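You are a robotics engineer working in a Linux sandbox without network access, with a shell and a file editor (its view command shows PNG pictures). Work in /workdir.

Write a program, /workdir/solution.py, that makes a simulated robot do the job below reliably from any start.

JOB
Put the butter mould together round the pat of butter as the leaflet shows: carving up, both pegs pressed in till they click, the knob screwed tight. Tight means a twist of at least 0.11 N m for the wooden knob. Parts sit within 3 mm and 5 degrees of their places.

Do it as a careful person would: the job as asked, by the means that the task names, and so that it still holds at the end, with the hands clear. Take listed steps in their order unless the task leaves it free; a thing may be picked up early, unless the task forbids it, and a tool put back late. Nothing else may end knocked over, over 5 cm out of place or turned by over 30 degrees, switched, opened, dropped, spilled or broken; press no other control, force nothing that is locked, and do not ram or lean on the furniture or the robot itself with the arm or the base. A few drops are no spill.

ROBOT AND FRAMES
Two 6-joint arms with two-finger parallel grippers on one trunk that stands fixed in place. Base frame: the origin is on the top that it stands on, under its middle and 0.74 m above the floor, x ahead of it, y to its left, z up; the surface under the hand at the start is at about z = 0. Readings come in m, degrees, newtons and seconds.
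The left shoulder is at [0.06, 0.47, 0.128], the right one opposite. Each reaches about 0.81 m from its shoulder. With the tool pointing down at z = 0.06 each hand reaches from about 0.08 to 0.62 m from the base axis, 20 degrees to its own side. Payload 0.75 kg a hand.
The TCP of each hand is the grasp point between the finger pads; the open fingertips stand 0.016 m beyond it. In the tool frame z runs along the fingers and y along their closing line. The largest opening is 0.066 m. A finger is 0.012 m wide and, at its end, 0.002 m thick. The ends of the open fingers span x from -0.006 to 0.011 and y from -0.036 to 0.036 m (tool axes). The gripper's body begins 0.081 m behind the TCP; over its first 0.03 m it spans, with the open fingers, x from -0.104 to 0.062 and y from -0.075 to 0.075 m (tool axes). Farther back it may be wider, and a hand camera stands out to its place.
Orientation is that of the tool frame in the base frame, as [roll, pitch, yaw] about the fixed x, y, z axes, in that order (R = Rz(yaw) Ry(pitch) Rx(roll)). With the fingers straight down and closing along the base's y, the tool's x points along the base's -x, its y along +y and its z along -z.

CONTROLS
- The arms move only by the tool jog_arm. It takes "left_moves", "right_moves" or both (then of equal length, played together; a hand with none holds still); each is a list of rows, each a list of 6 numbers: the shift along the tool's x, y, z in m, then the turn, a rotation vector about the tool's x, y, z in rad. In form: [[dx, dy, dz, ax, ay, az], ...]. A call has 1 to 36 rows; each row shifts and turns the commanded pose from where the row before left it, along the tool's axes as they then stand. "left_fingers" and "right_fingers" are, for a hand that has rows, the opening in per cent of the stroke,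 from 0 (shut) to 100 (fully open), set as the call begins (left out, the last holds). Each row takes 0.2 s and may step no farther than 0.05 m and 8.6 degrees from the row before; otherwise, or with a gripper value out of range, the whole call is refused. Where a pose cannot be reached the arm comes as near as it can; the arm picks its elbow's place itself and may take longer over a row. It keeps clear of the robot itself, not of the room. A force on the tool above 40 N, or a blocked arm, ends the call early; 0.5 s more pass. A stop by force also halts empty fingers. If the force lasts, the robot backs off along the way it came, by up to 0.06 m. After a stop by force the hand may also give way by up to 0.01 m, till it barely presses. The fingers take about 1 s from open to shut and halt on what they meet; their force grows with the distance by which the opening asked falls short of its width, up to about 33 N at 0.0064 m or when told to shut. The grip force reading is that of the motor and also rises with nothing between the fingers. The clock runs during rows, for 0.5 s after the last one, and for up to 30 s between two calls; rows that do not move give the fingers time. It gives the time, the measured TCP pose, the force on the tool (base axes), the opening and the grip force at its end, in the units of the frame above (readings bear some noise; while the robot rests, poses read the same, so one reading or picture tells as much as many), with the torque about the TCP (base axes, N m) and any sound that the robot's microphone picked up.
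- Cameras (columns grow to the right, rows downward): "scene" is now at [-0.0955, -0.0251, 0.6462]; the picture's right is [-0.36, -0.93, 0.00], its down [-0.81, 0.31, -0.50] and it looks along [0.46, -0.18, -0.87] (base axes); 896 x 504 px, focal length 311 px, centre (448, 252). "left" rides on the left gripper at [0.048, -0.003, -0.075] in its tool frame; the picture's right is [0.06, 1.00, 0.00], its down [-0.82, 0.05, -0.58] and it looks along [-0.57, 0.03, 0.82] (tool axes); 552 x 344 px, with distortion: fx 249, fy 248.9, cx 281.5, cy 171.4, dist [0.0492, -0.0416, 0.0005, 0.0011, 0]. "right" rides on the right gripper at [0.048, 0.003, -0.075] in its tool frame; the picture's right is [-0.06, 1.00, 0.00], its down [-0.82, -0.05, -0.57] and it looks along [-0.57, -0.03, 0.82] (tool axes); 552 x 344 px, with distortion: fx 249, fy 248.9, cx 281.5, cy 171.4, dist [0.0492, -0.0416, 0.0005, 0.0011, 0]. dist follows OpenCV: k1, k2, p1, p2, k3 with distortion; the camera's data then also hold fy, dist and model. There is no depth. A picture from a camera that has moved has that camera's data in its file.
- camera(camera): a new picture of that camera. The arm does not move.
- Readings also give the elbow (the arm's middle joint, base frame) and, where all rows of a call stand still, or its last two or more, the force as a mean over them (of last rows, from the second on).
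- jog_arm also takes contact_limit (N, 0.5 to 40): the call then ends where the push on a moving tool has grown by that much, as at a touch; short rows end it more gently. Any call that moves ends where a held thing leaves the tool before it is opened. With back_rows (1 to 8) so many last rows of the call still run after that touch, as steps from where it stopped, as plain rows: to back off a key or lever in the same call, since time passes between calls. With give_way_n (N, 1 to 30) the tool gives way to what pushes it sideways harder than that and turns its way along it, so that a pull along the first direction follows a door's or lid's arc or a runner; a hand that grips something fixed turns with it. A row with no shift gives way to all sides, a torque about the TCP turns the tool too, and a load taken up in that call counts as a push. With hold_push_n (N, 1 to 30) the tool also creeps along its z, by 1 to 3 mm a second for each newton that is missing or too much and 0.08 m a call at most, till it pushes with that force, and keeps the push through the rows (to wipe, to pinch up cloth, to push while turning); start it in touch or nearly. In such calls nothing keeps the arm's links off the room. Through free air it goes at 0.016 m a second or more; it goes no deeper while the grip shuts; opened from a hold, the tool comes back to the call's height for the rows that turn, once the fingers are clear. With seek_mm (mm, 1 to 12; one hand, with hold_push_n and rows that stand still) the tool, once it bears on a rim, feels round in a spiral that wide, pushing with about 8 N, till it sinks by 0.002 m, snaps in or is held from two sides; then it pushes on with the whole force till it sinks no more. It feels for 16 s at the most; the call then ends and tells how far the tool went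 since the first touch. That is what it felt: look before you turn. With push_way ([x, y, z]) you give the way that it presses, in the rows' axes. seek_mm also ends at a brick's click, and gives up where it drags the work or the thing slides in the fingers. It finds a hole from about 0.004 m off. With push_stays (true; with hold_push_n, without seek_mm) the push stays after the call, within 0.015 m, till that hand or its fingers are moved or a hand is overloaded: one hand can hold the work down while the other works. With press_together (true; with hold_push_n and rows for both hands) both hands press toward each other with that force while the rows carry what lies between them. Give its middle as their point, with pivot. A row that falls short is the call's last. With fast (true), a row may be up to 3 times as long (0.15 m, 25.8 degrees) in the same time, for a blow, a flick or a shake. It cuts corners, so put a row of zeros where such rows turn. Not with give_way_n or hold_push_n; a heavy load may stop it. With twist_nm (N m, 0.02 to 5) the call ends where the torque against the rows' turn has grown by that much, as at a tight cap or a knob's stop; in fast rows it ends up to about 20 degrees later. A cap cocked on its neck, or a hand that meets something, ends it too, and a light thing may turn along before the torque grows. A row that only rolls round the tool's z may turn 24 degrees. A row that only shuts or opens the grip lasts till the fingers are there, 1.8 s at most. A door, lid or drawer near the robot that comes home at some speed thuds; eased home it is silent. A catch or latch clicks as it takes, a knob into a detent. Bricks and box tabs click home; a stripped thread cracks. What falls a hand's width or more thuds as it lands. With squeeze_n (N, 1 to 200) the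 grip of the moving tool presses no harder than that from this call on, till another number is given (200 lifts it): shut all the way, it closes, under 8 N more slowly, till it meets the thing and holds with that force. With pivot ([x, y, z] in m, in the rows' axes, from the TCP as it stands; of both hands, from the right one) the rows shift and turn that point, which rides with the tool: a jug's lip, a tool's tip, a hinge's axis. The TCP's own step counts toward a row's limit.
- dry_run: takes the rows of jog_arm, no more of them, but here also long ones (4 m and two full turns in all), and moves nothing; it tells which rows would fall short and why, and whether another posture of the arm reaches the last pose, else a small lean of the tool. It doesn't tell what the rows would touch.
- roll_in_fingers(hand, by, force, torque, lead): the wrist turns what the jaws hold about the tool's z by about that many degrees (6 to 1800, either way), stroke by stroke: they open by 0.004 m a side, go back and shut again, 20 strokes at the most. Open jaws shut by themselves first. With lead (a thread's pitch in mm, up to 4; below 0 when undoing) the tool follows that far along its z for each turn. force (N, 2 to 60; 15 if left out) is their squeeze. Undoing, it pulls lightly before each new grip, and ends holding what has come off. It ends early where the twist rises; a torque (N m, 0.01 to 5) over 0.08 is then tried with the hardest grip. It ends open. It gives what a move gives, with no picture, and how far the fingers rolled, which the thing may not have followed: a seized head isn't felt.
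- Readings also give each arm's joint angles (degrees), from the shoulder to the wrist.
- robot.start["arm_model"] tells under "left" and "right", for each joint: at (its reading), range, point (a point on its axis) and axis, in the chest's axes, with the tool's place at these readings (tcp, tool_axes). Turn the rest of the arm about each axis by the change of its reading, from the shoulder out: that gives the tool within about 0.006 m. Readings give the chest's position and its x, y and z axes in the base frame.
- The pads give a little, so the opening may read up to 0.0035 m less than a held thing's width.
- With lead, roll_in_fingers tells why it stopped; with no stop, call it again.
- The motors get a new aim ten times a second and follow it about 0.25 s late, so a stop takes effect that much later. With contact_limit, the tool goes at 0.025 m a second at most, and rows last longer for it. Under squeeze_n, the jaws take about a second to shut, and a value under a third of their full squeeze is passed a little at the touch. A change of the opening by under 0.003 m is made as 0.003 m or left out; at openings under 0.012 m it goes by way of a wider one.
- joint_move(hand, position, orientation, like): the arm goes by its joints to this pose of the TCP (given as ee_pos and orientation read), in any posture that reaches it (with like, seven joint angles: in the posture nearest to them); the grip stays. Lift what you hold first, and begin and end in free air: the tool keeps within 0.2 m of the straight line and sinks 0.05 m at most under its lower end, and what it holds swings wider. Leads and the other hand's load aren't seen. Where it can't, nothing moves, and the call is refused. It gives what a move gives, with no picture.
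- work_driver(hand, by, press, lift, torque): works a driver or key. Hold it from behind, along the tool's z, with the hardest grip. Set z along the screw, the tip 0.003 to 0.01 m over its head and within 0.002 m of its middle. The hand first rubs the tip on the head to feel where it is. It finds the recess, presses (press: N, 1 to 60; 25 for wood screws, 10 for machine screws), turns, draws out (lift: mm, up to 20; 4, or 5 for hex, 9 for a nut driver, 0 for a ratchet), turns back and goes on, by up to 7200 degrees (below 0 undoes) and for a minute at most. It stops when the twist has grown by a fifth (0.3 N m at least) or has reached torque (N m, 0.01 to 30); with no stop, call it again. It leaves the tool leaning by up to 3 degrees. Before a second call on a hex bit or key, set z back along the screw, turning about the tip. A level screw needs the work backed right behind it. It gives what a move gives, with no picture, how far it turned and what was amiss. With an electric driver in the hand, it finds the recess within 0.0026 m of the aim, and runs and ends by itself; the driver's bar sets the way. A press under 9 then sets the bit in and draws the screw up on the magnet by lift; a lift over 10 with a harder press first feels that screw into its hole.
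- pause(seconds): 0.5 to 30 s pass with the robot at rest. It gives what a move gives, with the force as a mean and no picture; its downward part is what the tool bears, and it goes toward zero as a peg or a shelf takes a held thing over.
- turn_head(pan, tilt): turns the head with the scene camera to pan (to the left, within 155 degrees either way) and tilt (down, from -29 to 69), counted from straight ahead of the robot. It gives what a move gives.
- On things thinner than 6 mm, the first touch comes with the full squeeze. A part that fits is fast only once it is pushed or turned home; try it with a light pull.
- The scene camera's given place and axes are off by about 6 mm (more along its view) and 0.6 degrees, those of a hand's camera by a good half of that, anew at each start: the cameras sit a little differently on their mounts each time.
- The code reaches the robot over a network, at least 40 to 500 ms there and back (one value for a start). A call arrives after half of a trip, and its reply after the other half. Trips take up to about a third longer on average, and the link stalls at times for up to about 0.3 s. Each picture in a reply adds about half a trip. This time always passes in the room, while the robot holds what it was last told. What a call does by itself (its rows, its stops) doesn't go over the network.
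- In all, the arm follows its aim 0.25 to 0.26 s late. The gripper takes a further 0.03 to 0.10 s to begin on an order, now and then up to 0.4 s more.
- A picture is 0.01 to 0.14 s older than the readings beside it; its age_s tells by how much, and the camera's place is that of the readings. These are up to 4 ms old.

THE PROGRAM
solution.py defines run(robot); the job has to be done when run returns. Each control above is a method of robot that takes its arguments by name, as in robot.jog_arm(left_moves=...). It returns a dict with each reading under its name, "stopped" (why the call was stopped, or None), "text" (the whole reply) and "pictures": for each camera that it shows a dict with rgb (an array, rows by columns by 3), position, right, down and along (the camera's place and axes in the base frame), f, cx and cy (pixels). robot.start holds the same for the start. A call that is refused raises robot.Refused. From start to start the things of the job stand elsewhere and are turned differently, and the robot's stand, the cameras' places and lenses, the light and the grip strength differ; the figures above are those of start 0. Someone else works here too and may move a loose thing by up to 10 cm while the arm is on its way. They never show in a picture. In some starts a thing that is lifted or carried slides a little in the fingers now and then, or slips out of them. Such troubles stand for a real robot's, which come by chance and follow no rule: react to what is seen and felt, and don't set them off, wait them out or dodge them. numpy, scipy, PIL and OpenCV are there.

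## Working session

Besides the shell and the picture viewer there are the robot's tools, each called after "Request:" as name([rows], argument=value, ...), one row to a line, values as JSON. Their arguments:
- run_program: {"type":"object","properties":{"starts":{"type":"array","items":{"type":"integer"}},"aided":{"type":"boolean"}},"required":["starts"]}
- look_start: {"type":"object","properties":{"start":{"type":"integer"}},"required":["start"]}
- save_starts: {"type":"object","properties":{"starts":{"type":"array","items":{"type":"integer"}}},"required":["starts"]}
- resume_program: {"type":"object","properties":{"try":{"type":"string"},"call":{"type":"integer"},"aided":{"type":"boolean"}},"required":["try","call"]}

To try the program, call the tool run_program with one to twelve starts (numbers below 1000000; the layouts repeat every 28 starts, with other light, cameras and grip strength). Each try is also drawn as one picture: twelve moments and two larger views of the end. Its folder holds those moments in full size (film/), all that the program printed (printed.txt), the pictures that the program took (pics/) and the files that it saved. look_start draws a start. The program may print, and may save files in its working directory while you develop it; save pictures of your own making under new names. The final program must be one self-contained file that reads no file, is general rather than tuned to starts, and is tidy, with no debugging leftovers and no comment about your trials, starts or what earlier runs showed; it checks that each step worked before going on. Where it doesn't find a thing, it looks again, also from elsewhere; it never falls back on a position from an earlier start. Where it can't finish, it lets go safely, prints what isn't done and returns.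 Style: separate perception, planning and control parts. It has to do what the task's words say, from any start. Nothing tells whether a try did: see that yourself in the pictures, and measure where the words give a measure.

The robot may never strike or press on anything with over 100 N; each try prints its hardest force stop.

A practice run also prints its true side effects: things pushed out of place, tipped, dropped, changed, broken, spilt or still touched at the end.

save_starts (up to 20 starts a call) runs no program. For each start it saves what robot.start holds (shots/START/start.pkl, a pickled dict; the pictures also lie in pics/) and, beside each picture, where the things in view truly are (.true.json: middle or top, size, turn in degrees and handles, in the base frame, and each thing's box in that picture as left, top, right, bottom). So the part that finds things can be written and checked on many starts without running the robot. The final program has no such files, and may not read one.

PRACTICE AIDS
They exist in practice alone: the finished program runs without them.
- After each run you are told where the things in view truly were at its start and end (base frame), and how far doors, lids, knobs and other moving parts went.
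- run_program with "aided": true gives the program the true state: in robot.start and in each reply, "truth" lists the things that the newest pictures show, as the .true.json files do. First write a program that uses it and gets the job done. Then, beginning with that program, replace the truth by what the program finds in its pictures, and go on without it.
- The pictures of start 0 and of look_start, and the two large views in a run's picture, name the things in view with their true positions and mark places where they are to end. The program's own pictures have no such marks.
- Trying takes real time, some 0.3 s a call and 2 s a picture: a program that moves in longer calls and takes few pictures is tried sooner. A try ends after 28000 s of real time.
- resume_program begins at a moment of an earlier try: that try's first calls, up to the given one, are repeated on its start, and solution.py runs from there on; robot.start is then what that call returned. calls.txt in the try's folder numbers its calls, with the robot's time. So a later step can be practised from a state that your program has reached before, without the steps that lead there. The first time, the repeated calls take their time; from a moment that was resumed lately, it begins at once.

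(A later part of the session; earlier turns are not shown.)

```bash
cd /workdir; wc -l src/*.py; cat src/h_job.py
```

```text
   187 src/a_geometry.py
   251 src/b_models.py
   578 src/c_perception.py
   163 src/d_world.py
   194 src/e_observer.py
   588 src/f_planning.py
   187 src/g_arm.py
   565 src/h_job.py
  2713 total


class Mover:
    """Moves the arms about, takes parts, passes them on and lets them go."""

    def __init__(self, world, arms, observer, planner):
        self.world, self.arms, self.observer, self.planner = world, arms, observer, planner

    def travel(self, arm, goal, **options):
        path = self.planner.path(arm, goal)
        if path is None:
            raise Trouble(f"the {arm.name} arm has no free path")
        arm.follow(path, **options)

    def go(self, arm, goal, **options):
        """Goes through free air; an idle arm that is in the way moves off first."""
        other, (points, room) = self.planner.other(arm), self.planner.load(arm)
        if not other.part and apart(other.tool, rest_of(other))[0] > 0.03:
            crowded = clearance(carry(goal, points), room, self.planner.beside(arm)) < 0.015
            if crowded or self.planner.path(arm, goal) is None:
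                self.travel(other, rest_of(other))
        self.travel(arm, goal, **options)

    def park(self, arm):
        if apart(arm.tool, rest_of(arm))[0] < 0.03:
            return
        if self.world.board is None:
            arm.anchor()
            arm.follow(np.linspace(arm.kinematics.solve(arm.tool), arm.kinematics.solve(rest_of(arm)), 10))
        else:
            self.go(arm, rest_of(arm))

    def seek(self, part, survey):
        """Looks for a lost part from close by, where the scene's picture hints at it."""
        spot, seeds = self.observer.hint(survey, part)
        pictures, self.planner.unseen = [], [(SOMEWHERE, frame(position=spot))]
        try:
            for arm, view in self.planner.lookouts(spot):
                self.park(self.planner.other(arm))
                self.go(arm, view, opening=FULL_OPENING)
                pictures.append(arm.look())
            for arm in self.arms:
                self.park(arm)
        finally:
            self.planner.unseen = []
        if pictures:
            self.observer.search(part, spot, seeds, survey.picture, pictures)

    def aim(self, arm, part, grasp):
        tool = self.planner.pick(arm, part, grasp)[1]
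        if tool is None:
            raise Trouble(f"the {part.kind} cannot be gripped as planned")
        return tool

    def look_closely(self, arm, part, grasp):
        self.go(arm, self.planner.view(arm, part.pose[:3, 3], self.aim(arm, part, grasp)), opening=grasp.opening)
        guesses = None if part.propped else rests_near(part.shape, part.pose, self.world.board)
        self.observer.spot(arm, part, 16 * MM, guesses)

    def approach(self, arm, part, grasp):
        """Brings the open fingers round a part; returns the pose that they were sent to."""
        hold = inverse(part.pose) @ self.aim(arm, part, grasp)
        self.go(arm, backed(part.pose @ hold, 0.035))
        for back in (0.012, 0):
            self.observer.spot(arm, part, 6 * MM)
            arm.settle(backed(part.pose @ hold, back), spread([1, 1, 2] if back else [0.8, 0.8, 1.2], 0.5), 3)
        return part.pose @ hold

    def shut(self, arm, part, grasp, tool, squeeze=FULL_SQUEEZE):
        """Shuts the fingers on the part; `tool` is the pose that they were sent to."""
        arm.part, arm.grip = part, inverse(arm.tool) @ part.pose
        arm.taken = Grasp(inverse(part.pose) @ tool @ inverse(grasp.skew), grasp.width)
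        arm.fingers(0, squeeze_n=BUTTER_SQUEEZE if part.kind == "butter" else squeeze)
        dbg("shut", arm.opening / MM, "miss", difference(inverse(arm.grip), arm.taken.tool) / spread(1, 1))
        if not arm.holds():
            arm.part = None
            part.doubts += part.holder is None
            arm.fingers(grasp.opening)
            raise Trouble(f"the fingers did not close on the {part.kind} as they should")
        part.holder, part.doubts = arm, 0

    def fetch(self, arm, part, grasp):
        """Takes a part from where it lies and lifts it clear, unless a close look rules the grasp out."""
        part.failed.append((arm, grasp))
        self.look_closely(arm, part, grasp)
        if self.planner.pick(arm, part, grasp)[1] is None:
            return
        self.shut(arm, part, grasp, self.approach(arm, part, grasp))
        arm.reach(shifted(arm.tool, Z * (self.planner.lift_of(part, part.pose) + 0.01)))
        part.propped = False
        if not arm.holds():
            raise Trouble(f"the {part.kind} did not stay in the fingers")
        part.failed.clear()
        self.observer.in_hand(arm)

    def let_go(self, arm):
        part = arm.part
        arm.trace([arm.tool])
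        part.pose = arm.tool @ arm.grip
        arm.fingers(FULL_OPENING if part.kind == "butter" else arm.taken.release)
        part.holder = None if part.holder is arm else part.holder
        arm.part = None
        arm.reach(backed(arm.tool, 0.035))

    def recover(self, arm):
        """After a mishap: finds out whether the hand still holds its part, and draws it clear."""
        arm.wait(1.5)
        part = arm.part
        if part and not arm.holds():
            arm.part = None
            part.holder = next((other for other in self.arms if other.part is part), None)
            if part.holder is None:
                part.lose(arm.tool @ arm.grip)
        if arm.part and part.seat is not None:
            self.let_go(arm)
        elif arm.part:
            arm.reach(shifted(arm.tool, Z * self.planner.lift_of(part, arm.tool @ arm.grip)), 3 * MM)
            part.propped = False
        elif hand_clearance(arm.tool, arm.opening, self.planner.obstacles() + self.planner.beside(arm), 0.05) < 0.05:
            arm.reach(backed(arm.tool, 0.035))

    def hand_over(self, giver, taker, grasp):
        part = giver.part
        pose = self.planner.meeting(giver, giver.grasp(), taker, grasp)[1]
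        if pose is None:
            raise Trouble(f"the {part.kind} cannot be passed on")
        self.go(giver, pose @ inverse(giver.grip))
        self.observer.in_hand(giver, 8 * MM)
        part.pose = giver.tool @ giver.grip
        self.go(taker, backed(part.pose @ grasp.tool, 0.06), opening=grasp.opening + 6 * MM)
        for reach, back in ((12 * MM, 0.025), (5 * MM, 0)):
            self.observer.spot(taker, part, reach)
            taker.settle(backed(part.pose @ grasp.tool, back), spread(1.2, 0.5), 3)
        self.shut(taker, part, grasp, part.pose @ grasp.tool)
        self.let_go(giver)
        if not taker.holds():
            raise Trouble(f"the {part.kind} did not stay in the fingers")
        self.park(giver)
        self.observer.in_hand(taker, 6 * MM)

    def put_down(self, arm, stop):
        """Stands the held part on the table."""
        tool = self.planner.pick(arm, arm.part, arm.grasp(), stop)[1]
        stop = stop if tool is None else tool @ arm.grip
        self.go(arm, shifted(stop, Z * 0.025) @ inverse(arm.grip))
        self.observer.in_hand(arm, 8 * MM)
        arm.reach(shifted(stop, -Z * 2 * MM) @ inverse(arm.grip), 3 * MM)
        dbg("put down", difference(arm.tool @ arm.grip, stop) / spread(1, 1))
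        self.let_go(arm)

    def give_up(self, arm):
        """Sets down whatever the hand holds, on free ground if it gets there."""
        part = arm.part
        with contextlib.suppress(Trouble):
            stops = self.planner.free_spots(part, (arm.tool @ arm.grip)[:3, :3])
            stop = next((stop for stop in stops if strain(arm, stop @ inverse(arm.grip)) < 6), None)
            if stop is not None:
                self.go(arm, shifted(stop, Z * 0.025) @ inverse(arm.grip))
        points, room = self.planner.load(arm)
        things, drop = self.planner.obstacles(), 0
        while clearance(carry(shifted(arm.tool, -Z * drop), points), 0 * room, things) > 0:
            drop += MM
        arm.reach(shifted(arm.tool, -Z * drop), 3 * MM)
        self.let_go(arm)
        part.lose(part.pose)


class Fitter:
    """Brings a held part into its place in the mould. Places are poses in the base's frame."""

    def __init__(self, world, observer, planner, mover):
        self.world, self.observer, self.planner, self.mover = world, observer, planner, mover

    def standing(self, arm, place):
        """The held part's pose in its place's frame."""
        return inverse(self.world.base.pose @ place) @ arm.tool @ arm.grip

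    def tool_for(self, arm, place, pose):
        return self.world.base.pose @ place @ pose @ inverse(arm.grip)

    def mid_roll(self, arm, place):
        """A round part's place, turned so that the hand that holds it there can roll as far either way."""
        q = arm.calibration.read_angles(arm.kinematics.solve(self.tool_for(arm, place, np.eye(4))))
        return place @ frame(turn(Z * q[5]))

    def sight(self, arm, place, slack=3 * MM):
        if not arm.holds():
            raise Trouble(f"the {arm.part.kind} did not stay in the fingers")
        self.observer.sight(arm, self.planner.other(arm), slack)
        dbg("stands", difference(self.standing(arm, place), np.eye(4)) / spread(1, 1))
        return self.standing(arm, place)

    def hover(self, arm, seat):
        """Brings the held part over its seat and the free arm's camera to it; returns the part's place."""
        planner, part = self.planner, arm.part
        place = planner.put(arm, part, arm.grasp(), seat)[1]
        if place is None:
            raise Trouble(f"the {part.kind} cannot be put in as it is held")
        poses = [frame(position=Z * ENTRY[part.kind]), np.eye(4)]
        for mouth in MOUTHS[part.kind][:1]:
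            poses[:0] = [mouth.pose(planner.corners(arm, inverse(arm.grip), place, mouth)[0][1], 0)]
        if part.kind == "knob":
            place = self.mid_roll(arm, place)
            poses += [at(0, 0, 0, yaw) for yaw in span(SWEEP, 35)]
        tools = [self.tool_for(arm, place, pose) for pose in poses]
        self.mover.go(arm, shifted(tools[0], Z * HOVER))
        self.mover.go(planner.other(arm), planner.watch(arm, tools), opening=FULL_OPENING)
        self.sight(arm, place, 12 * MM)
        return place

    def feed(self, arm, place, poses, step=1.5):
        """Takes the held part slowly through poses in its place's frame."""
        tools = [self.tool_for(arm, place, pose) for pose in poses]
        arm.trace([tool for a, b in zip(tools, tools[1:]) for tool in line(a, b, step * MM, 1.5 * DEG)])

    def enter(self, arm, place, mouth):
        """Feeds the held part into an opening, corner first."""
        signs = self.planner.corners(arm, inverse(arm.grip), place, mouth)[0][1]
        for dip, inset in ((2, 1), (2.4, 1.4), (2.4, 0.7), (3, 1), (1.5, 1.4), (3, 1.8)):
            arm.reach(self.tool_for(arm, place, mouth.pose(signs, -5 * MM, 1, -inset)), 3 * MM)
            self.sight(arm, place)
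            for depth, within in ((-3, spread([1.2, 1.2, 1.5], 0.6)), (dip, spread([1.8, 1.8, 0.8], 1))):
                start = mouth.pose(signs, depth * MM, 1, -inset)
                arm.settle(self.tool_for(arm, place, start), within, 3)
            for poses, corners in zip(mouth.way_in(signs, dip * MM), ([signs], mouth.choices)):
                self.feed(arm, place, [start] + poses)
                start, standing = poses[-1], self.sight(arm, place)
                sunk = min(mouth.sunk(corner, standing) for corner in corners)
                wanted = min(mouth.sunk(signs, start), mouth.deepest(arm.grip))
                dbg("sunk", sunk / MM, "of", wanted / MM)
                if sunk < max(0.45 * wanted, wanted - 4.5 * MM):
                    break
            else:
                return
            arm.trim = np.zeros(6)
            arm.reach(shifted(arm.tool, Z * (mouth.sunk(signs, standing) + 5 * MM)), 3 * MM)
            if not mouth.admits(arm.grip):
                break
        raise Trouble(f"the {arm.part.kind} finds no way in")

    def lay_on(self, arm, place):
        """Lowers the held part squarely on to its place; where it lands beside that, it is aimed off by as much."""
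        arm.reach(self.tool_for(arm, place, at(0, 0, 9)), 3 * MM)
        self.sight(arm, place)
        aim = np.zeros(2)
        for within in (0.7, 0.7, 0.9, 1.1, 1.3, 1.5):
            arm.settle(self.tool_for(arm, place, at(*aim, 5)), spread([1, 1, 2.5], 0.5), 2)
            self.feed(arm, place, [at(*aim, 5), at(*aim, -1.5)], 1)
            miss = self.standing(arm, place)[:2, 3] / MM
            dbg("landed", miss)
            if np.linalg.norm(miss) < within:
                return
            aim -= 0.6 * miss

    def drop_into(self, arm, place, rim, depth, lift):
        """Feeds the held peg straight into a hole; heights are over its place, in millimetres."""
        for x, y in [(0, 0), (0, 0), (1, 0), (-1, 0), (0, 1), (0, -1), (1, 1), (-1, -1)]:
            arm.reach(self.tool_for(arm, place, at(0, 0, rim + lift)), 3 * MM)
            self.sight(arm, place, 5 * MM)
            arm.settle(self.tool_for(arm, place, at(x, y, rim + 3.5)), spread([0.7, 0.7, 1.5], 0.5), 3)
            self.feed(arm, place, [at(x, y, rim + 3.5), at(x, y, rim - depth)])
            height = self.standing(arm, place)[2, 3] / MM
            dbg("peg", (x, y), difference(self.standing(arm, place), np.eye(4)) / spread(1, 1), arm.force)
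            if height < rim - 0.45 * depth:
                return
        raise Trouble("the peg finds no way in")

    def press_home(self, arm, place):
        """Pushes on the peg's head with the shut fingertips till it clicks."""
        rotation, top = arm.tool[:3, :3], (self.world.base.pose @ place)[:3, 3]
        tips = np.array([FINGER_TIP, FINGER_HEEL]) * [1, 0, 1] @ rotation.T
        head = frame(rotation, top - np.average(tips, 0, np.exp((tips[:, 2].min() - tips[:, 2]) / (1.5 * MM))))
        for _ in range(3):
            if arm.clicked():
                return
            arm.reach(shifted(head, Z * 0.025))
            arm.fingers(0)
            arm.settle(shifted(head, Z * 8 * MM), spread([1, 1, 1.5], 0.5))
            arm.reach(shifted(head, Z * 3.5 * MM), 2 * MM)
            for force in range(9, 31, 3):
                arm.press(shifted(head, Z * 3.5 * MM), [force - 4.5, force - 3, force - 1.5, force][2 * (force > 9):])
                dbg("press", force, arm.force, difference(arm.tool, head) / spread(1, 1), arm.heard)
                if arm.clicked():
                    break
            arm.reach(shifted(head, Z * 0.03))
        if not arm.clicked():
            raise Trouble("the peg does not click")

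    def stroke(self, arm, place, height, start, end, orbit=0):
        """The tool poses that turn the knob from one angle to another, clockwise from above for a growing one."""
        angles = np.linspace(start, end, int(abs(end - start) / 8) + 2)[1:]
        return [self.tool_for(arm, place, at(orbit * np.cos(angle / 20), orbit * np.sin(angle / 20), height, -angle))
                for angle in angles]

    def catch_thread(self, arm, place):
        """Starts the held knob on its stud, and pulls lightly to see the plate come along."""
        knob, plate, angle = arm.part, self.world.of_kind("plate")[0], 0
        for orbit in (0, 1.5, 2.5, 1.5):
            arm.trace(self.stroke(arm, place, 14, angle, -SWEEP))
            self.sight(arm, place)
            arm.settle(self.tool_for(arm, place, at(0, 0, 9, SWEEP)), spread([0.7, 0.7, 1.5], 0.5), 3)
            self.feed(arm, place, [at(0, 0, 9, SWEEP), at(0, 0, 4, SWEEP)], 1)
            arm.screw(self.stroke(arm, place, 3, -SWEEP, SWEEP, orbit), 1.5)
            knob.seat, angle = place, SWEEP
            arm.reach(self.tool_for(arm, place, at(0, 0, 14, -angle)), 2 * MM)
            dbg("lifted", difference(self.standing(arm, place), np.eye(4)) / spread(1, 1))
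            if self.observer.risen(plate, 10 * MM):
                return self.feed(arm, place, [at(0, 0, 14, -angle), at(0, 0, 3, -angle)])
            knob.seat = None
        raise Trouble("the knob does not catch its thread")

    def spin(self, arm, place, height, idle):
        """Turns the knob for one stroke or till it is snug, which it returns; notes the twists of free turning."""
        for angle in range(-SWEEP, SWEEP, SWEEP // 2):
            if arm.screw(self.stroke(arm, place, height, angle, angle + SWEEP // 2), twist_nm=SNUG) or arm.twist > SNUG:
                return True
            idle.append(arm.twist)
        return False

    def wrench(self, arm, place, height, idle):
        """Turns the snug knob on in small steps, till it has twice taken a tight twist; returns the twists."""
        twists = [0, 0]
        for angle in range(-SWEEP, 48 - SWEEP, 6):
            if sorted(twists)[-2] < TIGHT:
                arm.screw(self.stroke(arm, place, height, angle, angle + 6))
                twists.append(arm.twist - np.median(idle))
        dbg("twists", np.array(twists), "idle", np.array(idle))
        return sorted(twists)

    def tighten(self):
        """Screws the started knob down stroke by stroke, till it is tight."""
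        knob, grasp = self.world.of_kind("knob")[0], grasps_of("knob")[0]
        arm = min(self.planner.arms, key=lambda arm: self.planner.pick(arm, knob, grasp)[0])
        self.mover.park(self.planner.other(arm))
        self.mover.look_closely(arm, knob, grasp)
        tool = self.mover.approach(arm, knob, grasp)
        arm.grip = inverse(grasp.tool)
        place = self.mid_roll(arm, inverse(self.world.base.pose) @ tool @ arm.grip)
        proud = np.clip((place[2, 3] - knob.seat[2, 3]) / MM, 0, 5)
        squeeze, idle, snug = SCREWING_SQUEEZE, [0.04], False
        for count in range(16):
            arm.grip, height = inverse(grasp.tool), -min(0.85 * count, proud)
            arm.fingers(grasp.width + 9 * MM)
            angle = -np.arctan2(*self.standing(arm, place)[1::-1, 0]) / DEG
            arm.trace(self.stroke(arm, place, height, angle, -SWEEP))
            self.mover.shut(arm, knob, grasp, tool, squeeze)
            arm.grip = inverse(grasp.tool)
            dbg("stroke", count, snug, angle, proud, arm.opening / MM, self.standing(arm, place)[:3, 3] / MM)
            if not snug:
                snug = self.spin(arm, place, height, idle)
                continue
            twists = self.wrench(arm, place, height, idle)
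            if twists[-2] >= TIGHT:
                self.mover.let_go(arm)
                self.check(arm, knob, knob.seat)
                self.world.tight = True
                return
            snug = twists[-3] > SNUG / 2
            squeeze = FULL_SQUEEZE if snug else squeeze
        raise Trouble("the knob does not get tight")

    def check(self, arm, part, place):
        """Makes sure that a part that has been let go sits in its place, looking from afar if need be."""
        for again in (False, True):
            if again:
                self.mover.go(arm, self.planner.view(arm, part.pose[:3, 3]), opening=FULL_OPENING)
            try:
                part.pose = self.observer.inspect(arm, self.planner.other(arm), part, place)
            except Trouble:
                continue
            seat = inverse(self.world.base.pose) @ part.pose
            corners = box_points(part.shape.bounds, 1)[1::2]
            miss = np.abs(carry(seat, corners) - carry(place, corners)).max(0)
            dbg("SEATED", part.kind, difference(seat, place) / spread(1, 1), miss / MM)
            if np.all(miss < np.array(SEATED[part.kind]) * MM + part.leeway):
                part.seat = seat if part.kind == "butter" else place
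                part.pose = self.world.base.pose @ part.seat
                return
        part.leeway = min(part.leeway + LEEWAY / 2, LEEWAY) if part.kind == "butter" else 0
        raise Trouble(f"the {part.kind} does not sit in its place")

    def fit(self, arm, seat):
        part = arm.part
        place = self.hover(arm, seat)
        arm.heard = ""
        for mouth in MOUTHS[part.kind]:
            self.enter(arm, place, mouth)
        if part.kind == "end":
            arm.reach(self.tool_for(arm, place, frame(position=Z * LET_GO["end"])), 3 * MM)
        elif part.kind == "butter":
            self.lay_on(arm, place)
        elif part.kind == "peg":
            self.drop_into(arm, place, 81, 8, 6)
            self.drop_into(arm, place, 13, 10, 32)
        elif part.kind == "knob":
            self.catch_thread(arm, place)
        part.propped = True
        self.mover.let_go(arm)
        if part.kind == "peg":
            self.press_home(arm, place)
        if part.kind != "knob":
            self.check(arm, part, place)


class Job:
    """Takes the steps of the leaflet in turn."""

    # How many steps are taken at the most, and how often each is attempted.
    STEPS, ATTEMPTS = 16, 9

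    # Tilt, lean and spin of the hand for the views that calibrate an arm.
    CALIBRATION_VIEWS = [(15, 0, 0), (35, -20, 50), (5, 20, 110), (30, 22, -50), (10, -22, -110), (45, 0, 0),
                         (0, 0, 50), (25, 0, -25)]

    def __init__(self, robot):
        self.robot, self.world = robot, World()
        self.arms = [Arm(robot, "left"), Arm(robot, "right")]
        self.observer, self.planner = Observer(self.world, self.arms), Planner(self.world, self.arms)
        self.mover = Mover(self.world, self.arms, self.observer, self.planner)
        self.fitter = Fitter(self.world, self.observer, self.planner, self.mover)

    def survey(self):
        """Looks over the table, from other places too as long as a part is missing; returns the first look."""
        for arm in self.arms:
            self.mover.park(arm)
        surveys = []
        for pan in (0, 25, -25):
            self.robot.turn_head(pan=pan, tilt=58)
            surveys.append(self.observer.scene(self.robot.camera(camera="scene")["pictures"]["scene"]))
            self.observer.take_stock(surveys[-1])
            if all(part.pose is not None or part.doubts > 1 for part in self.world.parts):
                break
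        return surveys[0]

    def locate(self, kind):
        """Finds out where the parts lie, and returns those of this kind that are still to be seated."""
        survey, parts = self.survey(), self.world.due(kind)
        for part in self.world.loose():
            if part.pose is None and (part in parts or not part.sought):
                self.mover.seek(part, survey)
        if any(part.pose is None and len(part.sought) < 2 for part in parts) or all(p.pose is None for p in parts):
            raise Trouble(f"the {kind} is nowhere to be seen")
        parts = [part for part in parts if part.pose is not None]
        for part in parts:
            part.backdrop = Backdrop(survey.picture, part)
        return parts

    def calibrate(self):
        """Learns each arm's errors from views of the base, which must stay where it is meanwhile."""
        world, start = self.world, self.robot.start
        for arm in self.arms:
            self.mover.park(arm)
            arm.calibration = Calibration(arm.name, arm.kinematics)
        world.forget()
        self.survey()
        if world.base.pose is None:
            raise Trouble("the base is nowhere to be seen")
        surveyed = world.base.pose = levelled(world.base.pose, BASE_TOP)
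        for arm in self.arms:
            arm.calibration.fit_mount(start["pictures"][arm.name], start[arm.name + "_opening"])
            for view in self.CALIBRATION_VIEWS:
                goal = aimed(arm, world.base.pose[:3, 3], *view, 0.26)
                if strain(arm, goal) < 6 and len(arm.calibration.views) < 6:
                    self.mover.go(arm, goal)
                    self.observer.calibration_view(arm, surveyed)
            self.mover.park(arm)
        calibrated = world.base.pose
        world.move_all(calibrated @ inverse(surveyed))
        self.survey()
        if world.base.pose is not calibrated or min(len(arm.calibration.views) for arm in self.arms) < 3:
            raise Trouble("the hands' cameras do not see the base where it was")

    def take(self, kind):
        """Gets a part into the hand that will seat it; returns that arm and the seat."""
        parts = []
        for _ in range(5):
            held = [arm.part for arm in self.arms if arm.part]
            if held and self.world.base.doubts:
                self.survey()
            parts = held or parts or self.locate(kind)
            route = self.planner.route(parts, self.world.open_seats(kind))
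            if route.part is None:
                for part in parts:
                    if part.holder is not None:
                        self.mover.give_up(part.holder)
                    part.lose(part.pose)
                raise Trouble(f"the hands cannot bring the {kind} to its place")
            dbg("ROUTE", kind, route.cost, *[f"{a.name} {g.tool[2, 2]:.2f}" for a, g in route.holds], route.stop is not None)
            arm, grasp = route.holds[0]
            if not arm.part:
                self.mover.fetch(arm, route.part, grasp)
            if not arm.part:
                continue
            for taker, grasp in route.holds[1:]:
                self.mover.hand_over(arm, taker, grasp)
                arm = taker
            if route.stop is None:
                return arm, route.seat
            self.mover.put_down(arm, route.stop)
            parts = []
        raise Trouble(f"the {kind} does not get any nearer to its place")

    def step(self):
        """Fits the next part."""
        kind = self.world.undone()[0]
        if self.world.open_seats(kind):
            self.fitter.fit(*self.take(kind))
        if kind == "knob":
            self.fitter.tighten()
        dbg("DONE", kind)

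    def start_over(self):
        """Puts down what the hands hold, and looks whether a seated part has been knocked out of its place."""
        for arm in self.arms:
            if arm.part:
                self.mover.give_up(arm)
        for part in self.world.unsecured():
            self.survey()
            arm = min(self.arms, key=lambda arm: np.linalg.norm(arm.kinematics.shoulder - part.pose[:3, 3]))
            self.mover.go(arm, self.planner.view(arm, part.pose[:3, 3]), opening=FULL_OPENING)
            try:
                self.fitter.check(arm, part, part.seat)
            except Trouble:
                if self.world.base.doubts:
                    raise
                part.seat = None
                part.lose(part.pose)

    def persist(self, action):
        """Does something; takes it up afresh after a mishap, and starts over at every third of the same sort."""
        mishaps = []
        while len(mishaps) < self.ATTEMPTS:
            try:
                for arm in self.arms if mishaps else ():
                    self.mover.recover(arm)
                if mishaps and mishaps.count(mishaps[-1]) % 3 == 0:
                    self.start_over()
                return action()
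            except (Trouble, self.robot.Refused) as trouble:
                print(f"Mishap: {trouble}.")
                dbg("MISHAP", trouble)
                mishaps.append(str(trouble))
        raise Trouble("too many mishaps")

    def clear_hands(self):
        for arm in self.arms:
            with contextlib.suppress(Trouble, self.robot.Refused):
                self.mover.recover(arm)
                if arm.part:
                    self.mover.give_up(arm)
                self.mover.park(arm)

    def work(self):
        with contextlib.suppress(Trouble):
            self.persist(self.calibrate)
            for _ in range(self.STEPS):
                if self.world.undone():
                    self.persist(self.step)
        self.clear_hands()
        undone = self.world.undone()
        print(f"Not done: {', '.join(undone)}." if undone else "The mould is together and its knob is tight.")


def run(robot):
    Job(robot).work()
```

```bash
cd /workdir; cat src/d_world.py src/e_observer.py
```

```text
class Part:
    """What is known of a part: where it is, and whether it is in a hand, in its seat or propped up by a rack or so."""

    def __init__(self, kind, pose=None, propped=False):
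        self.kind, self.shape, self.pose, self.propped = kind, SHAPES[kind], pose, propped
        self.seat = self.holder = self.backdrop = self.last = None
        self.doubts, self.leeway, self.failed, self.sought = 0, 0, [], []

    def lose(self, last):
        """Notes that the part has to be sought, and where it was last."""
        self.doubts, self.last = 2, last

    def failures(self, arm, grasp):
        """How often this arm has failed to get the part with a like grasp."""
        return sum(one is arm and apart(other.tool, grasp.tool)[1] < 25 * DEG for one, other in self.failed)


class World:
    """The things on the table as last seen."""

    LOOSE = ("base", "butter", "plate", "block", "yoke", "yoke", "knob")

    def __init__(self):
        self.forget()

    def forget(self):
        self.board, self.tight = None, False
        self.parts = [Part(kind) for kind in self.LOOSE]
        self.parts += [Part(kind, propped=True) for kind in RACKED for _ in RACKED[kind]]
        self.base = self.parts[0]

    def of_kind(self, kind):
        return [part for part in self.parts if part.kind == kind]

    def loose(self):
        """The parts that lie about by themselves, or may do so."""
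        return [part for part in self.parts
                if part.seat is None and part.holder is None and (part.doubts or not part.propped)]

    def set_board(self, pose):
        self.board = levelled(pose, BOARD_TOP)
        for kind in RACKED:
            for part, place in zip(self.of_kind(kind), RACKED[kind]):
                if part.propped:
                    part.pose = self.board @ place

    def move_base(self, pose):
        """Takes the seated parts along."""
        self.base.pose = pose
        for part in self.parts:
            if part.seat is not None:
                part.pose = pose @ part.seat

    def move_all(self, motion):
        """Moves all but the base."""
        self.board = motion @ self.board
        for part in self.parts[1:]:
            if part.pose is not None:
                part.pose = motion @ part.pose

    def mould(self):
        """The base with the boards that are seated in it as one shape, and the parts that make it up."""
        parts = [part for part in self.parts if part.seat is not None and part.kind in ("block", "side", "end")]
        return Group([(self.base.shape, np.eye(4))] + [(part.shape, part.seat) for part in parts]), [self.base] + parts

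    def open_seats(self, kind):
        return [seat for seat in SEATS[kind] if all(apart(part.seat, seat)[0] > 0.02 for part in self.of_kind(kind)
                                                    if part.seat is not None)]

    def due(self, kind):
        """The parts of a kind that are still to be seated; one that sits amiss in the mould comes first."""
        parts = [part for part in self.of_kind(kind) if part.seat is None]
        return [part for part, seat in itertools.product(parts, self.open_seats(kind))
                if part.pose is not None and apart(part.pose, self.base.pose @ seat)[0] < 0.02] or parts

    def unsecured(self):
        """The seated parts that a knock may shift, since no later part holds them yet."""
        return [part for kind, holder in HELD_BY.items() for part in self.of_kind(kind) if part.seat is not None
                and all(other.seat is None or apart(other.seat, part.seat)[0] > 0.1 for other in self.of_kind(holder))]

    def undone(self):
        """The kinds of part that are still to be fitted, in the leaflet's order."""
        return [kind for kind in SEATS if self.open_seats(kind) or kind == "knob" and not self.tight]

    def props(self, kind):
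        """The free places in racks and in the mould where a part of this kind can stand."""
        places = [self.board @ place for place in RACKED.get(kind, [])]
        places += [self.base.pose @ seat for seat in self.open_seats(kind)]
        return [place for place in places if all(part.pose is None or apart(part.pose, place)[0] > 0.02
                                                 for part in self.of_kind(kind))]

    def things(self, *but):
        """Shapes and poses of all that stands on the table."""
        return ([(SHAPES["board"], self.board), (LEAFLET[0], self.board @ LEAFLET[1])]
                + [(part.shape, part.pose) for part in self.parts
                   if part.pose is not None and part.holder is None and part not in but])


def levelled(pose, height):
    return frame(turn(Z * np.arctan2(pose[1, 0], pose[0, 0])), [pose[0, 3], pose[1, 3], height])


class Calibration:
    """How an arm's true joint angles and its camera's true mount differ from the readings."""

    MOUNTS = {"left": frame(turn([-0.4901, -0.4604, 1.4583]), [0.0478, -0.0028, -0.0743]),
              "right": frame(turn([-0.4695, -0.4968, 1.5731]), [0.048, 0.0031, -0.0744])}
    PRIOR = np.array([2.5] * 6 + [0.7] * 3) * DEG

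    def __init__(self, name, kinematics):
        self.kinematics = kinematics
        self.mount = self.MOUNTS[name]
        self.terms = np.zeros(9)
        self.views = []
        self.board_redness = None

    def error(self, q, terms=None):
        """True less read angles: an offset for each joint, and a sag for the three that carry weight."""
        terms = self.terms if terms is None else terms
        upper, fore, hand = np.sin(np.cumsum([q[1] + Kinematics.BEND, q[2] - Kinematics.BEND, q[4]]))
        sag = terms[6:] * [upper + 0.6 * fore + 0.2 * hand - 1, fore + 0.4 * hand - 1, hand]
        return terms[:6] + [0, sag[0], sag[1], 0, sag[2], 0]

    def true_angles(self, read_pose, terms=None):
        q = self.kinematics.solve(read_pose)
        return q + self.error(q, terms)

    def read_angles(self, q):
        return q - self.error(q - self.error(q))

    def fit_mount(self, data, opening):
        """Finds the camera's place on the hand from a picture of the open fingers."""
        picture = Picture(data)
        picture.pose = self.mount
        grid = pose_grid(np.eye(4), [span(9 * MM, MM)] * 3)
        fit = best_fit(picture, finger_shape(opening), grid, weights(spread(3, 0.25)))
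        dbg("mount", fit.quality, difference(fit.pose, np.eye(4)) / spread(1, 1))
        if fit.quality > 0.5:
            self.mount = inverse(fit.pose) @ self.mount


def fit_joints(calibrations, base):
    """Fits the arms' joint errors and the base's pose to all views of the base; returns that pose."""
    def base_pose(x):
        return nudged(base, np.r_[x[-3:-1], 0, 0, 0, x[-1]])

    def misses(x):
        out = [x[-3:] / [0.01, 0.01, 2 * DEG]]
        for calibration, terms in zip(calibrations, x[:-3].reshape(-1, 9)):
            out.append(terms / calibration.PRIOR)
            for read_pose, seen in calibration.views:
                tool = calibration.kinematics.forward(calibration.true_angles(read_pose, terms))
                out.append(difference(tool @ calibration.mount @ seen, base_pose(x)) / spread(0.7, 0.15))
        return np.concatenate(out)

    guess = np.r_[np.concatenate([c.terms for c in calibrations]), np.zeros(3)]
    x = least_squares(misses, guess, x_scale=0.01).x
    x = least_squares(misses, x, x_scale=0.01, loss="cauchy", f_scale=3).x
    for calibration, terms in zip(calibrations, x[:-3].reshape(-1, 9)):
        calibration.terms = terms
    return base_pose(x)


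class Observer:
    """Keeps the world up to date from the cameras' pictures."""

    # The least merit of a part found in a survey; the least quality of a fit that is believed, of one that shows
    # its thing to be there, and of one that does so where nothing else is expected.
    FOUND, SEEN, GLIMPSED, TRACED = 0.6, 0.55, 0.4, 0.3

    # The least quality of a fit of the mould whose boards stand square.
    SQUARE = 0.5

    def __init__(self, world, arms):
        self.world, self.arms = world, arms

    def hands(self, looker, but=None):
        """The other hand and the held parts, as things that hide others from an arm's camera."""
        return ([hand_at(arm.tool, arm.opening) for arm in self.arms if arm is not looker]
                + [(arm.part.shape, arm.tool @ arm.grip) for arm in self.arms if arm.part not in (None, but)])

    # ---- the whole table

    def scene(self, data):
        """A survey of the scene camera's picture, with the camera's pose set right by the work board."""
        picture = Picture(data)
        survey = Survey(picture)
        seen = survey.board().pose
        if self.world.board is None:
            self.world.set_board(seen)
        picture.pose = self.world.board @ inverse(seen) @ picture.pose
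        return survey

    def confirmed(self, survey, part):
        """Whether the part is where it was, or at least hidden there."""
        others = self.world.things(part)
        if survey.picture.in_sight(carry(part.pose, part.shape.core), others).mean() < 0.5:
            return True
        fit = survey.near(part.shape, part.pose, survey.likeness(part.kind, others), others)
        dbg("confirm", part.kind, fit.quality, difference(fit.pose, part.pose) / spread(1, 1))
        return fit.quality > self.FOUND and apart(fit.pose, part.pose)[0] < 6 * MM

    def take_stock(self, survey):
        """Confirms where the loose parts lie, and looks for those that are not there."""
        world, base = self.world, self.world.base.pose
        missing = [part for part in world.loose()
                   if part.pose is None or part.doubts > 1 or not self.confirmed(survey, part)]
        for part in missing:
            if part.propped and part.doubts == 1 and part.pose is not None:
                part.lose(part.pose)
            part.pose = None
        for part in [part for part in missing if part.doubts < 2]:
            fit = survey.find(part.kind, world.board, world.things())
            dbg("find", part.kind, fit.quality, fit.pose is not None and difference(fit.pose, np.eye(4)) / spread(1, 1))
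            if fit.quality > self.FOUND:
                part.pose, part.propped = fit.pose, False
        if world.base in missing and base is not None:
            found = base if world.base.pose is None else world.base.pose
            world.move_base(min(found, found @ at(0, 0, 0, 180), key=lambda pose: apart(pose, base)[1]))

    def hint(self, survey, part):
        """The likeliest spot for a lost part, of those where it has not yet been sought, and some poses to try."""
        world = self.world
        survey.mark_new(part, world.things())
        guess, spot = survey.find(part.kind, world.board, world.things()).pose, survey.newest_spot(part)
        if part.backdrop is None and not part.sought and guess is not None:
            spot = guess[:3, 3]
        part.sought.append(spot)
        dbg("hint", part.kind, spot / MM)
        seeds = [guess, part.last, part.backdrop and part.backdrop.pose] + world.props(part.kind)
        return spot, [pose for pose in seeds if pose is not None and np.linalg.norm(pose[:2, 3] - spot[:2]) < 0.09]

    def search(self, part, spot, seeds, scene, pictures):
        """Finds a lost part in the pictures of a spot."""
        fit = Search(part.kind, spot, scene, pictures, self.world.things(), self.world.props(part.kind)).best(seeds)
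        dbg("FOUND", part.kind, fit.quality, fit.pose[:3, 3] / MM, fit.pose[2, :3])
        if fit.quality > self.GLIMPSED:
            part.pose, part.propped, part.doubts, part.sought = fit.pose, True, 0, []

    def calibration_view(self, arm, surveyed):
        """Looks at the base and learns from it how the arm's readings are off."""
        world, calibration = self.world, arm.calibration
        picture = arm.look()
        grid = pose_grid(world.base.pose, [span(0.048, 0.004)] * 2 + [span(0.012, 0.012)],
                         np.outer(span(9 * DEG, 3 * DEG), Z))
        fit = best_fit(picture, world.base.shape, grid, weights(spread(20, 5)), world.things(world.base), 3, 5)
        dbg("calibrate", arm.name, fit.quality, difference(fit.pose, world.base.pose) / spread(1, 1))
        if fit.quality > 0.7 and len(calibration.views) > 1 and apart(fit.pose, world.base.pose)[0] > 0.02:
            raise Trouble("the base is not where it was")
        if fit.quality > 0.5:
            calibration.board_redness = picture.board_redness(world.board, world.things())
            calibration.views.append((arm.read, inverse(picture.pose) @ fit.pose))
            world.base.pose = fit_joints([each.calibration for each in self.arms], surveyed)

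    # ---- one part

    def spot(self, arm, part, reach, guesses=None):
        """Measures a part that should lie within `reach` of where it was last seen."""
        picture, fits, step = arm.look(), [], max(1.5 * MM, reach / 8)
        twist = [0] if part.shape.profile is not None else span(reach / MM * 0.5 * DEG, step / MM * DEG)
        others = self.world.things(part) + self.hands(arm, part)
        for guess in guesses or [part.pose]:
            grid = pose_grid(guess, [span(reach, step)] * 2 + [span(4 * MM * bool(part.holder), 2 * MM)],
                             np.outer(twist, Z))
            fits.append(best_fit(picture, part.shape, grid, weights(spread([8, 8, 3], [1.5, 1.5, 6])), others,
                                 step / MM))
        fit = max(fits, key=lambda f: f.quality)
        dbg("spot", part.kind, fit.quality, fit.count, difference(fit.pose, part.pose) / spread(1, 1))
        if fit.quality < self.TRACED:
            part.doubts, part.last = part.doubts + 1, part.pose
            part.seat = part.seat if part.doubts < 3 else None
            raise Trouble(f"the {part.kind} is not where it was")
        part.pose = fit.pose

    def in_hand(self, arm, slack=3 * MM):
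        """Measures how the held part sits in the fingers."""
        picture = arm.look()
        fit = fit_held(picture, arm.part.shape, arm.tool, arm.centred_grip(), slack,
                       self.world.things() + self.hands(arm, arm.part))
        dbg("held", fit.quality, fit.count, difference(inverse(arm.tool) @ fit.pose, arm.grip) / spread(1, 1))
        if fit.quality > self.SEEN:
            arm.grip = inverse(arm.tool) @ fit.pose

    # ---- a part and the mould

    def fit_mould(self, picture, others):
        mould, members = self.world.mould()
        wide = 3 if self.world.base.doubts else 1
        grid = pose_grid(self.world.base.pose, [span(wide * 8 * MM, 2 * MM)] * 2 + [span(3 * MM, 3 * MM)],
                         np.outer(span(wide * 2 * DEG, DEG), Z))
        return best_fit(picture, mould, grid, weights(spread([5, 5, 3], [1, 1, 2])),
                        self.world.things(*members) + others, 2)

    def combine(self, part, pose, prior, fits):
        """Moves the base to where both hands' cameras see it, and returns the part's pose then.

        `fits` holds the mould's and the part's fit for each camera, that of the working hand first.
        """
        dbg("fits", *[f"{fit.quality:.2f}/{fit.count}" for pair in fits for fit in pair])
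        self.world.base.doubts = int(max(mould.quality for mould, _ in fits) < self.GLIMPSED)
        if self.world.base.doubts:
            raise Trouble("the mould is not to be seen where it should be")
        if max(fit.quality for _, fit in fits) < self.SEEN:
            raise Trouble(f"the {part.kind} is not to be seen where it should be")
        base, pose = fuse([levelled(self.world.base.pose, BASE_TOP), pose],
                          [weights(spread([5, 5, 2], [0.7, 0.7, 2])), prior],
                          list(zip(fits, (spread(0.01, 0.01), spread(3, 0.7)))))
        dbg("base", difference(base, self.world.base.pose) / spread(1, 1))
        self.world.move_base(base)
        return pose

    def sight(self, arm, watcher, slack=3 * MM):
        """Measures the held part against the mould."""
        part, pictures, fits = arm.part, [arm.look(), watcher.look()], []
        tool, grip = arm.tool, arm.centred_grip()
        for picture, hand in zip(pictures, ([], [hand_at(tool, arm.opening)])):
            fits.append([self.fit_mould(picture, hand + [(part.shape, tool @ grip)]),
                         fit_held(picture, part.shape, tool, grip, slack + 2 * MM * len(hand),
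                                  self.world.things() + hand)])
        if part.kind == "knob" and fits[0][1].quality > self.SEEN:
            fits[1][1] = Fit(None)
        prior = grip_prior(tool, tool @ grip, spread([4, 0.5, 4], [0.7, 6, 0.7]))
        grip = inverse(tool) @ self.combine(part, tool @ grip, prior, fits)
        dbg("grip", difference(grip, arm.grip) / spread(1, 1))
        arm.grip = grip

    def inspect(self, arm, watcher, part, place):
        """The measured pose of a part that should be at a place in the mould."""
        world, fits = self.world, []
        for looker in (arm, watcher):
            picture, hands = looker.look(), self.hands(looker)
            mould = self.fit_mould(picture, hands + [(part.shape, world.base.pose @ place)])
            base = mould.pose if mould.quality > self.SEEN else world.base.pose
            grid = pose_grid(base @ place, [span(3 * MM, 1.5 * MM)] * 2 + [span(6 * MM, 1.5 * MM) + 3 * MM])
            fits.append([mould, best_fit(picture, part.shape, grid, weights(spread([2, 2, 3], 2)),
                                         world.things(part) + hands)])
        pose = self.combine(part, world.base.pose @ place, weights(spread([2, 2, 4], 2)), fits)
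        if max(mould.quality for mould, _ in fits) < self.SQUARE:
            raise Trouble("the mould's boards stand askew")
        return pose

    def risen(self, part, height):
        """Whether a seated part shows better so far above its seat than in it."""
        gains = []
        for arm in self.arms:
            picture, hands = arm.look(), self.hands(arm)
            mould = self.fit_mould(picture, hands + [(part.shape, shifted(part.pose, Z * height))])
            seat = (mould.pose if mould.quality > self.GLIMPSED else self.world.base.pose) @ part.seat
            picture.warm = None
            low, high = (best_fit(picture, part.shape, pose_grid(pose, [span(1.5 * MM, 1.5 * MM)] * 3),
                                  weights(spread(1, 1.5)), self.world.things(part) + hands)
                         for pose in (seat, shifted(seat, Z * height)))
            gains.append(high.quality - low.quality)
        dbg("risen", *gains)
        return max(gains) > 0.1
```

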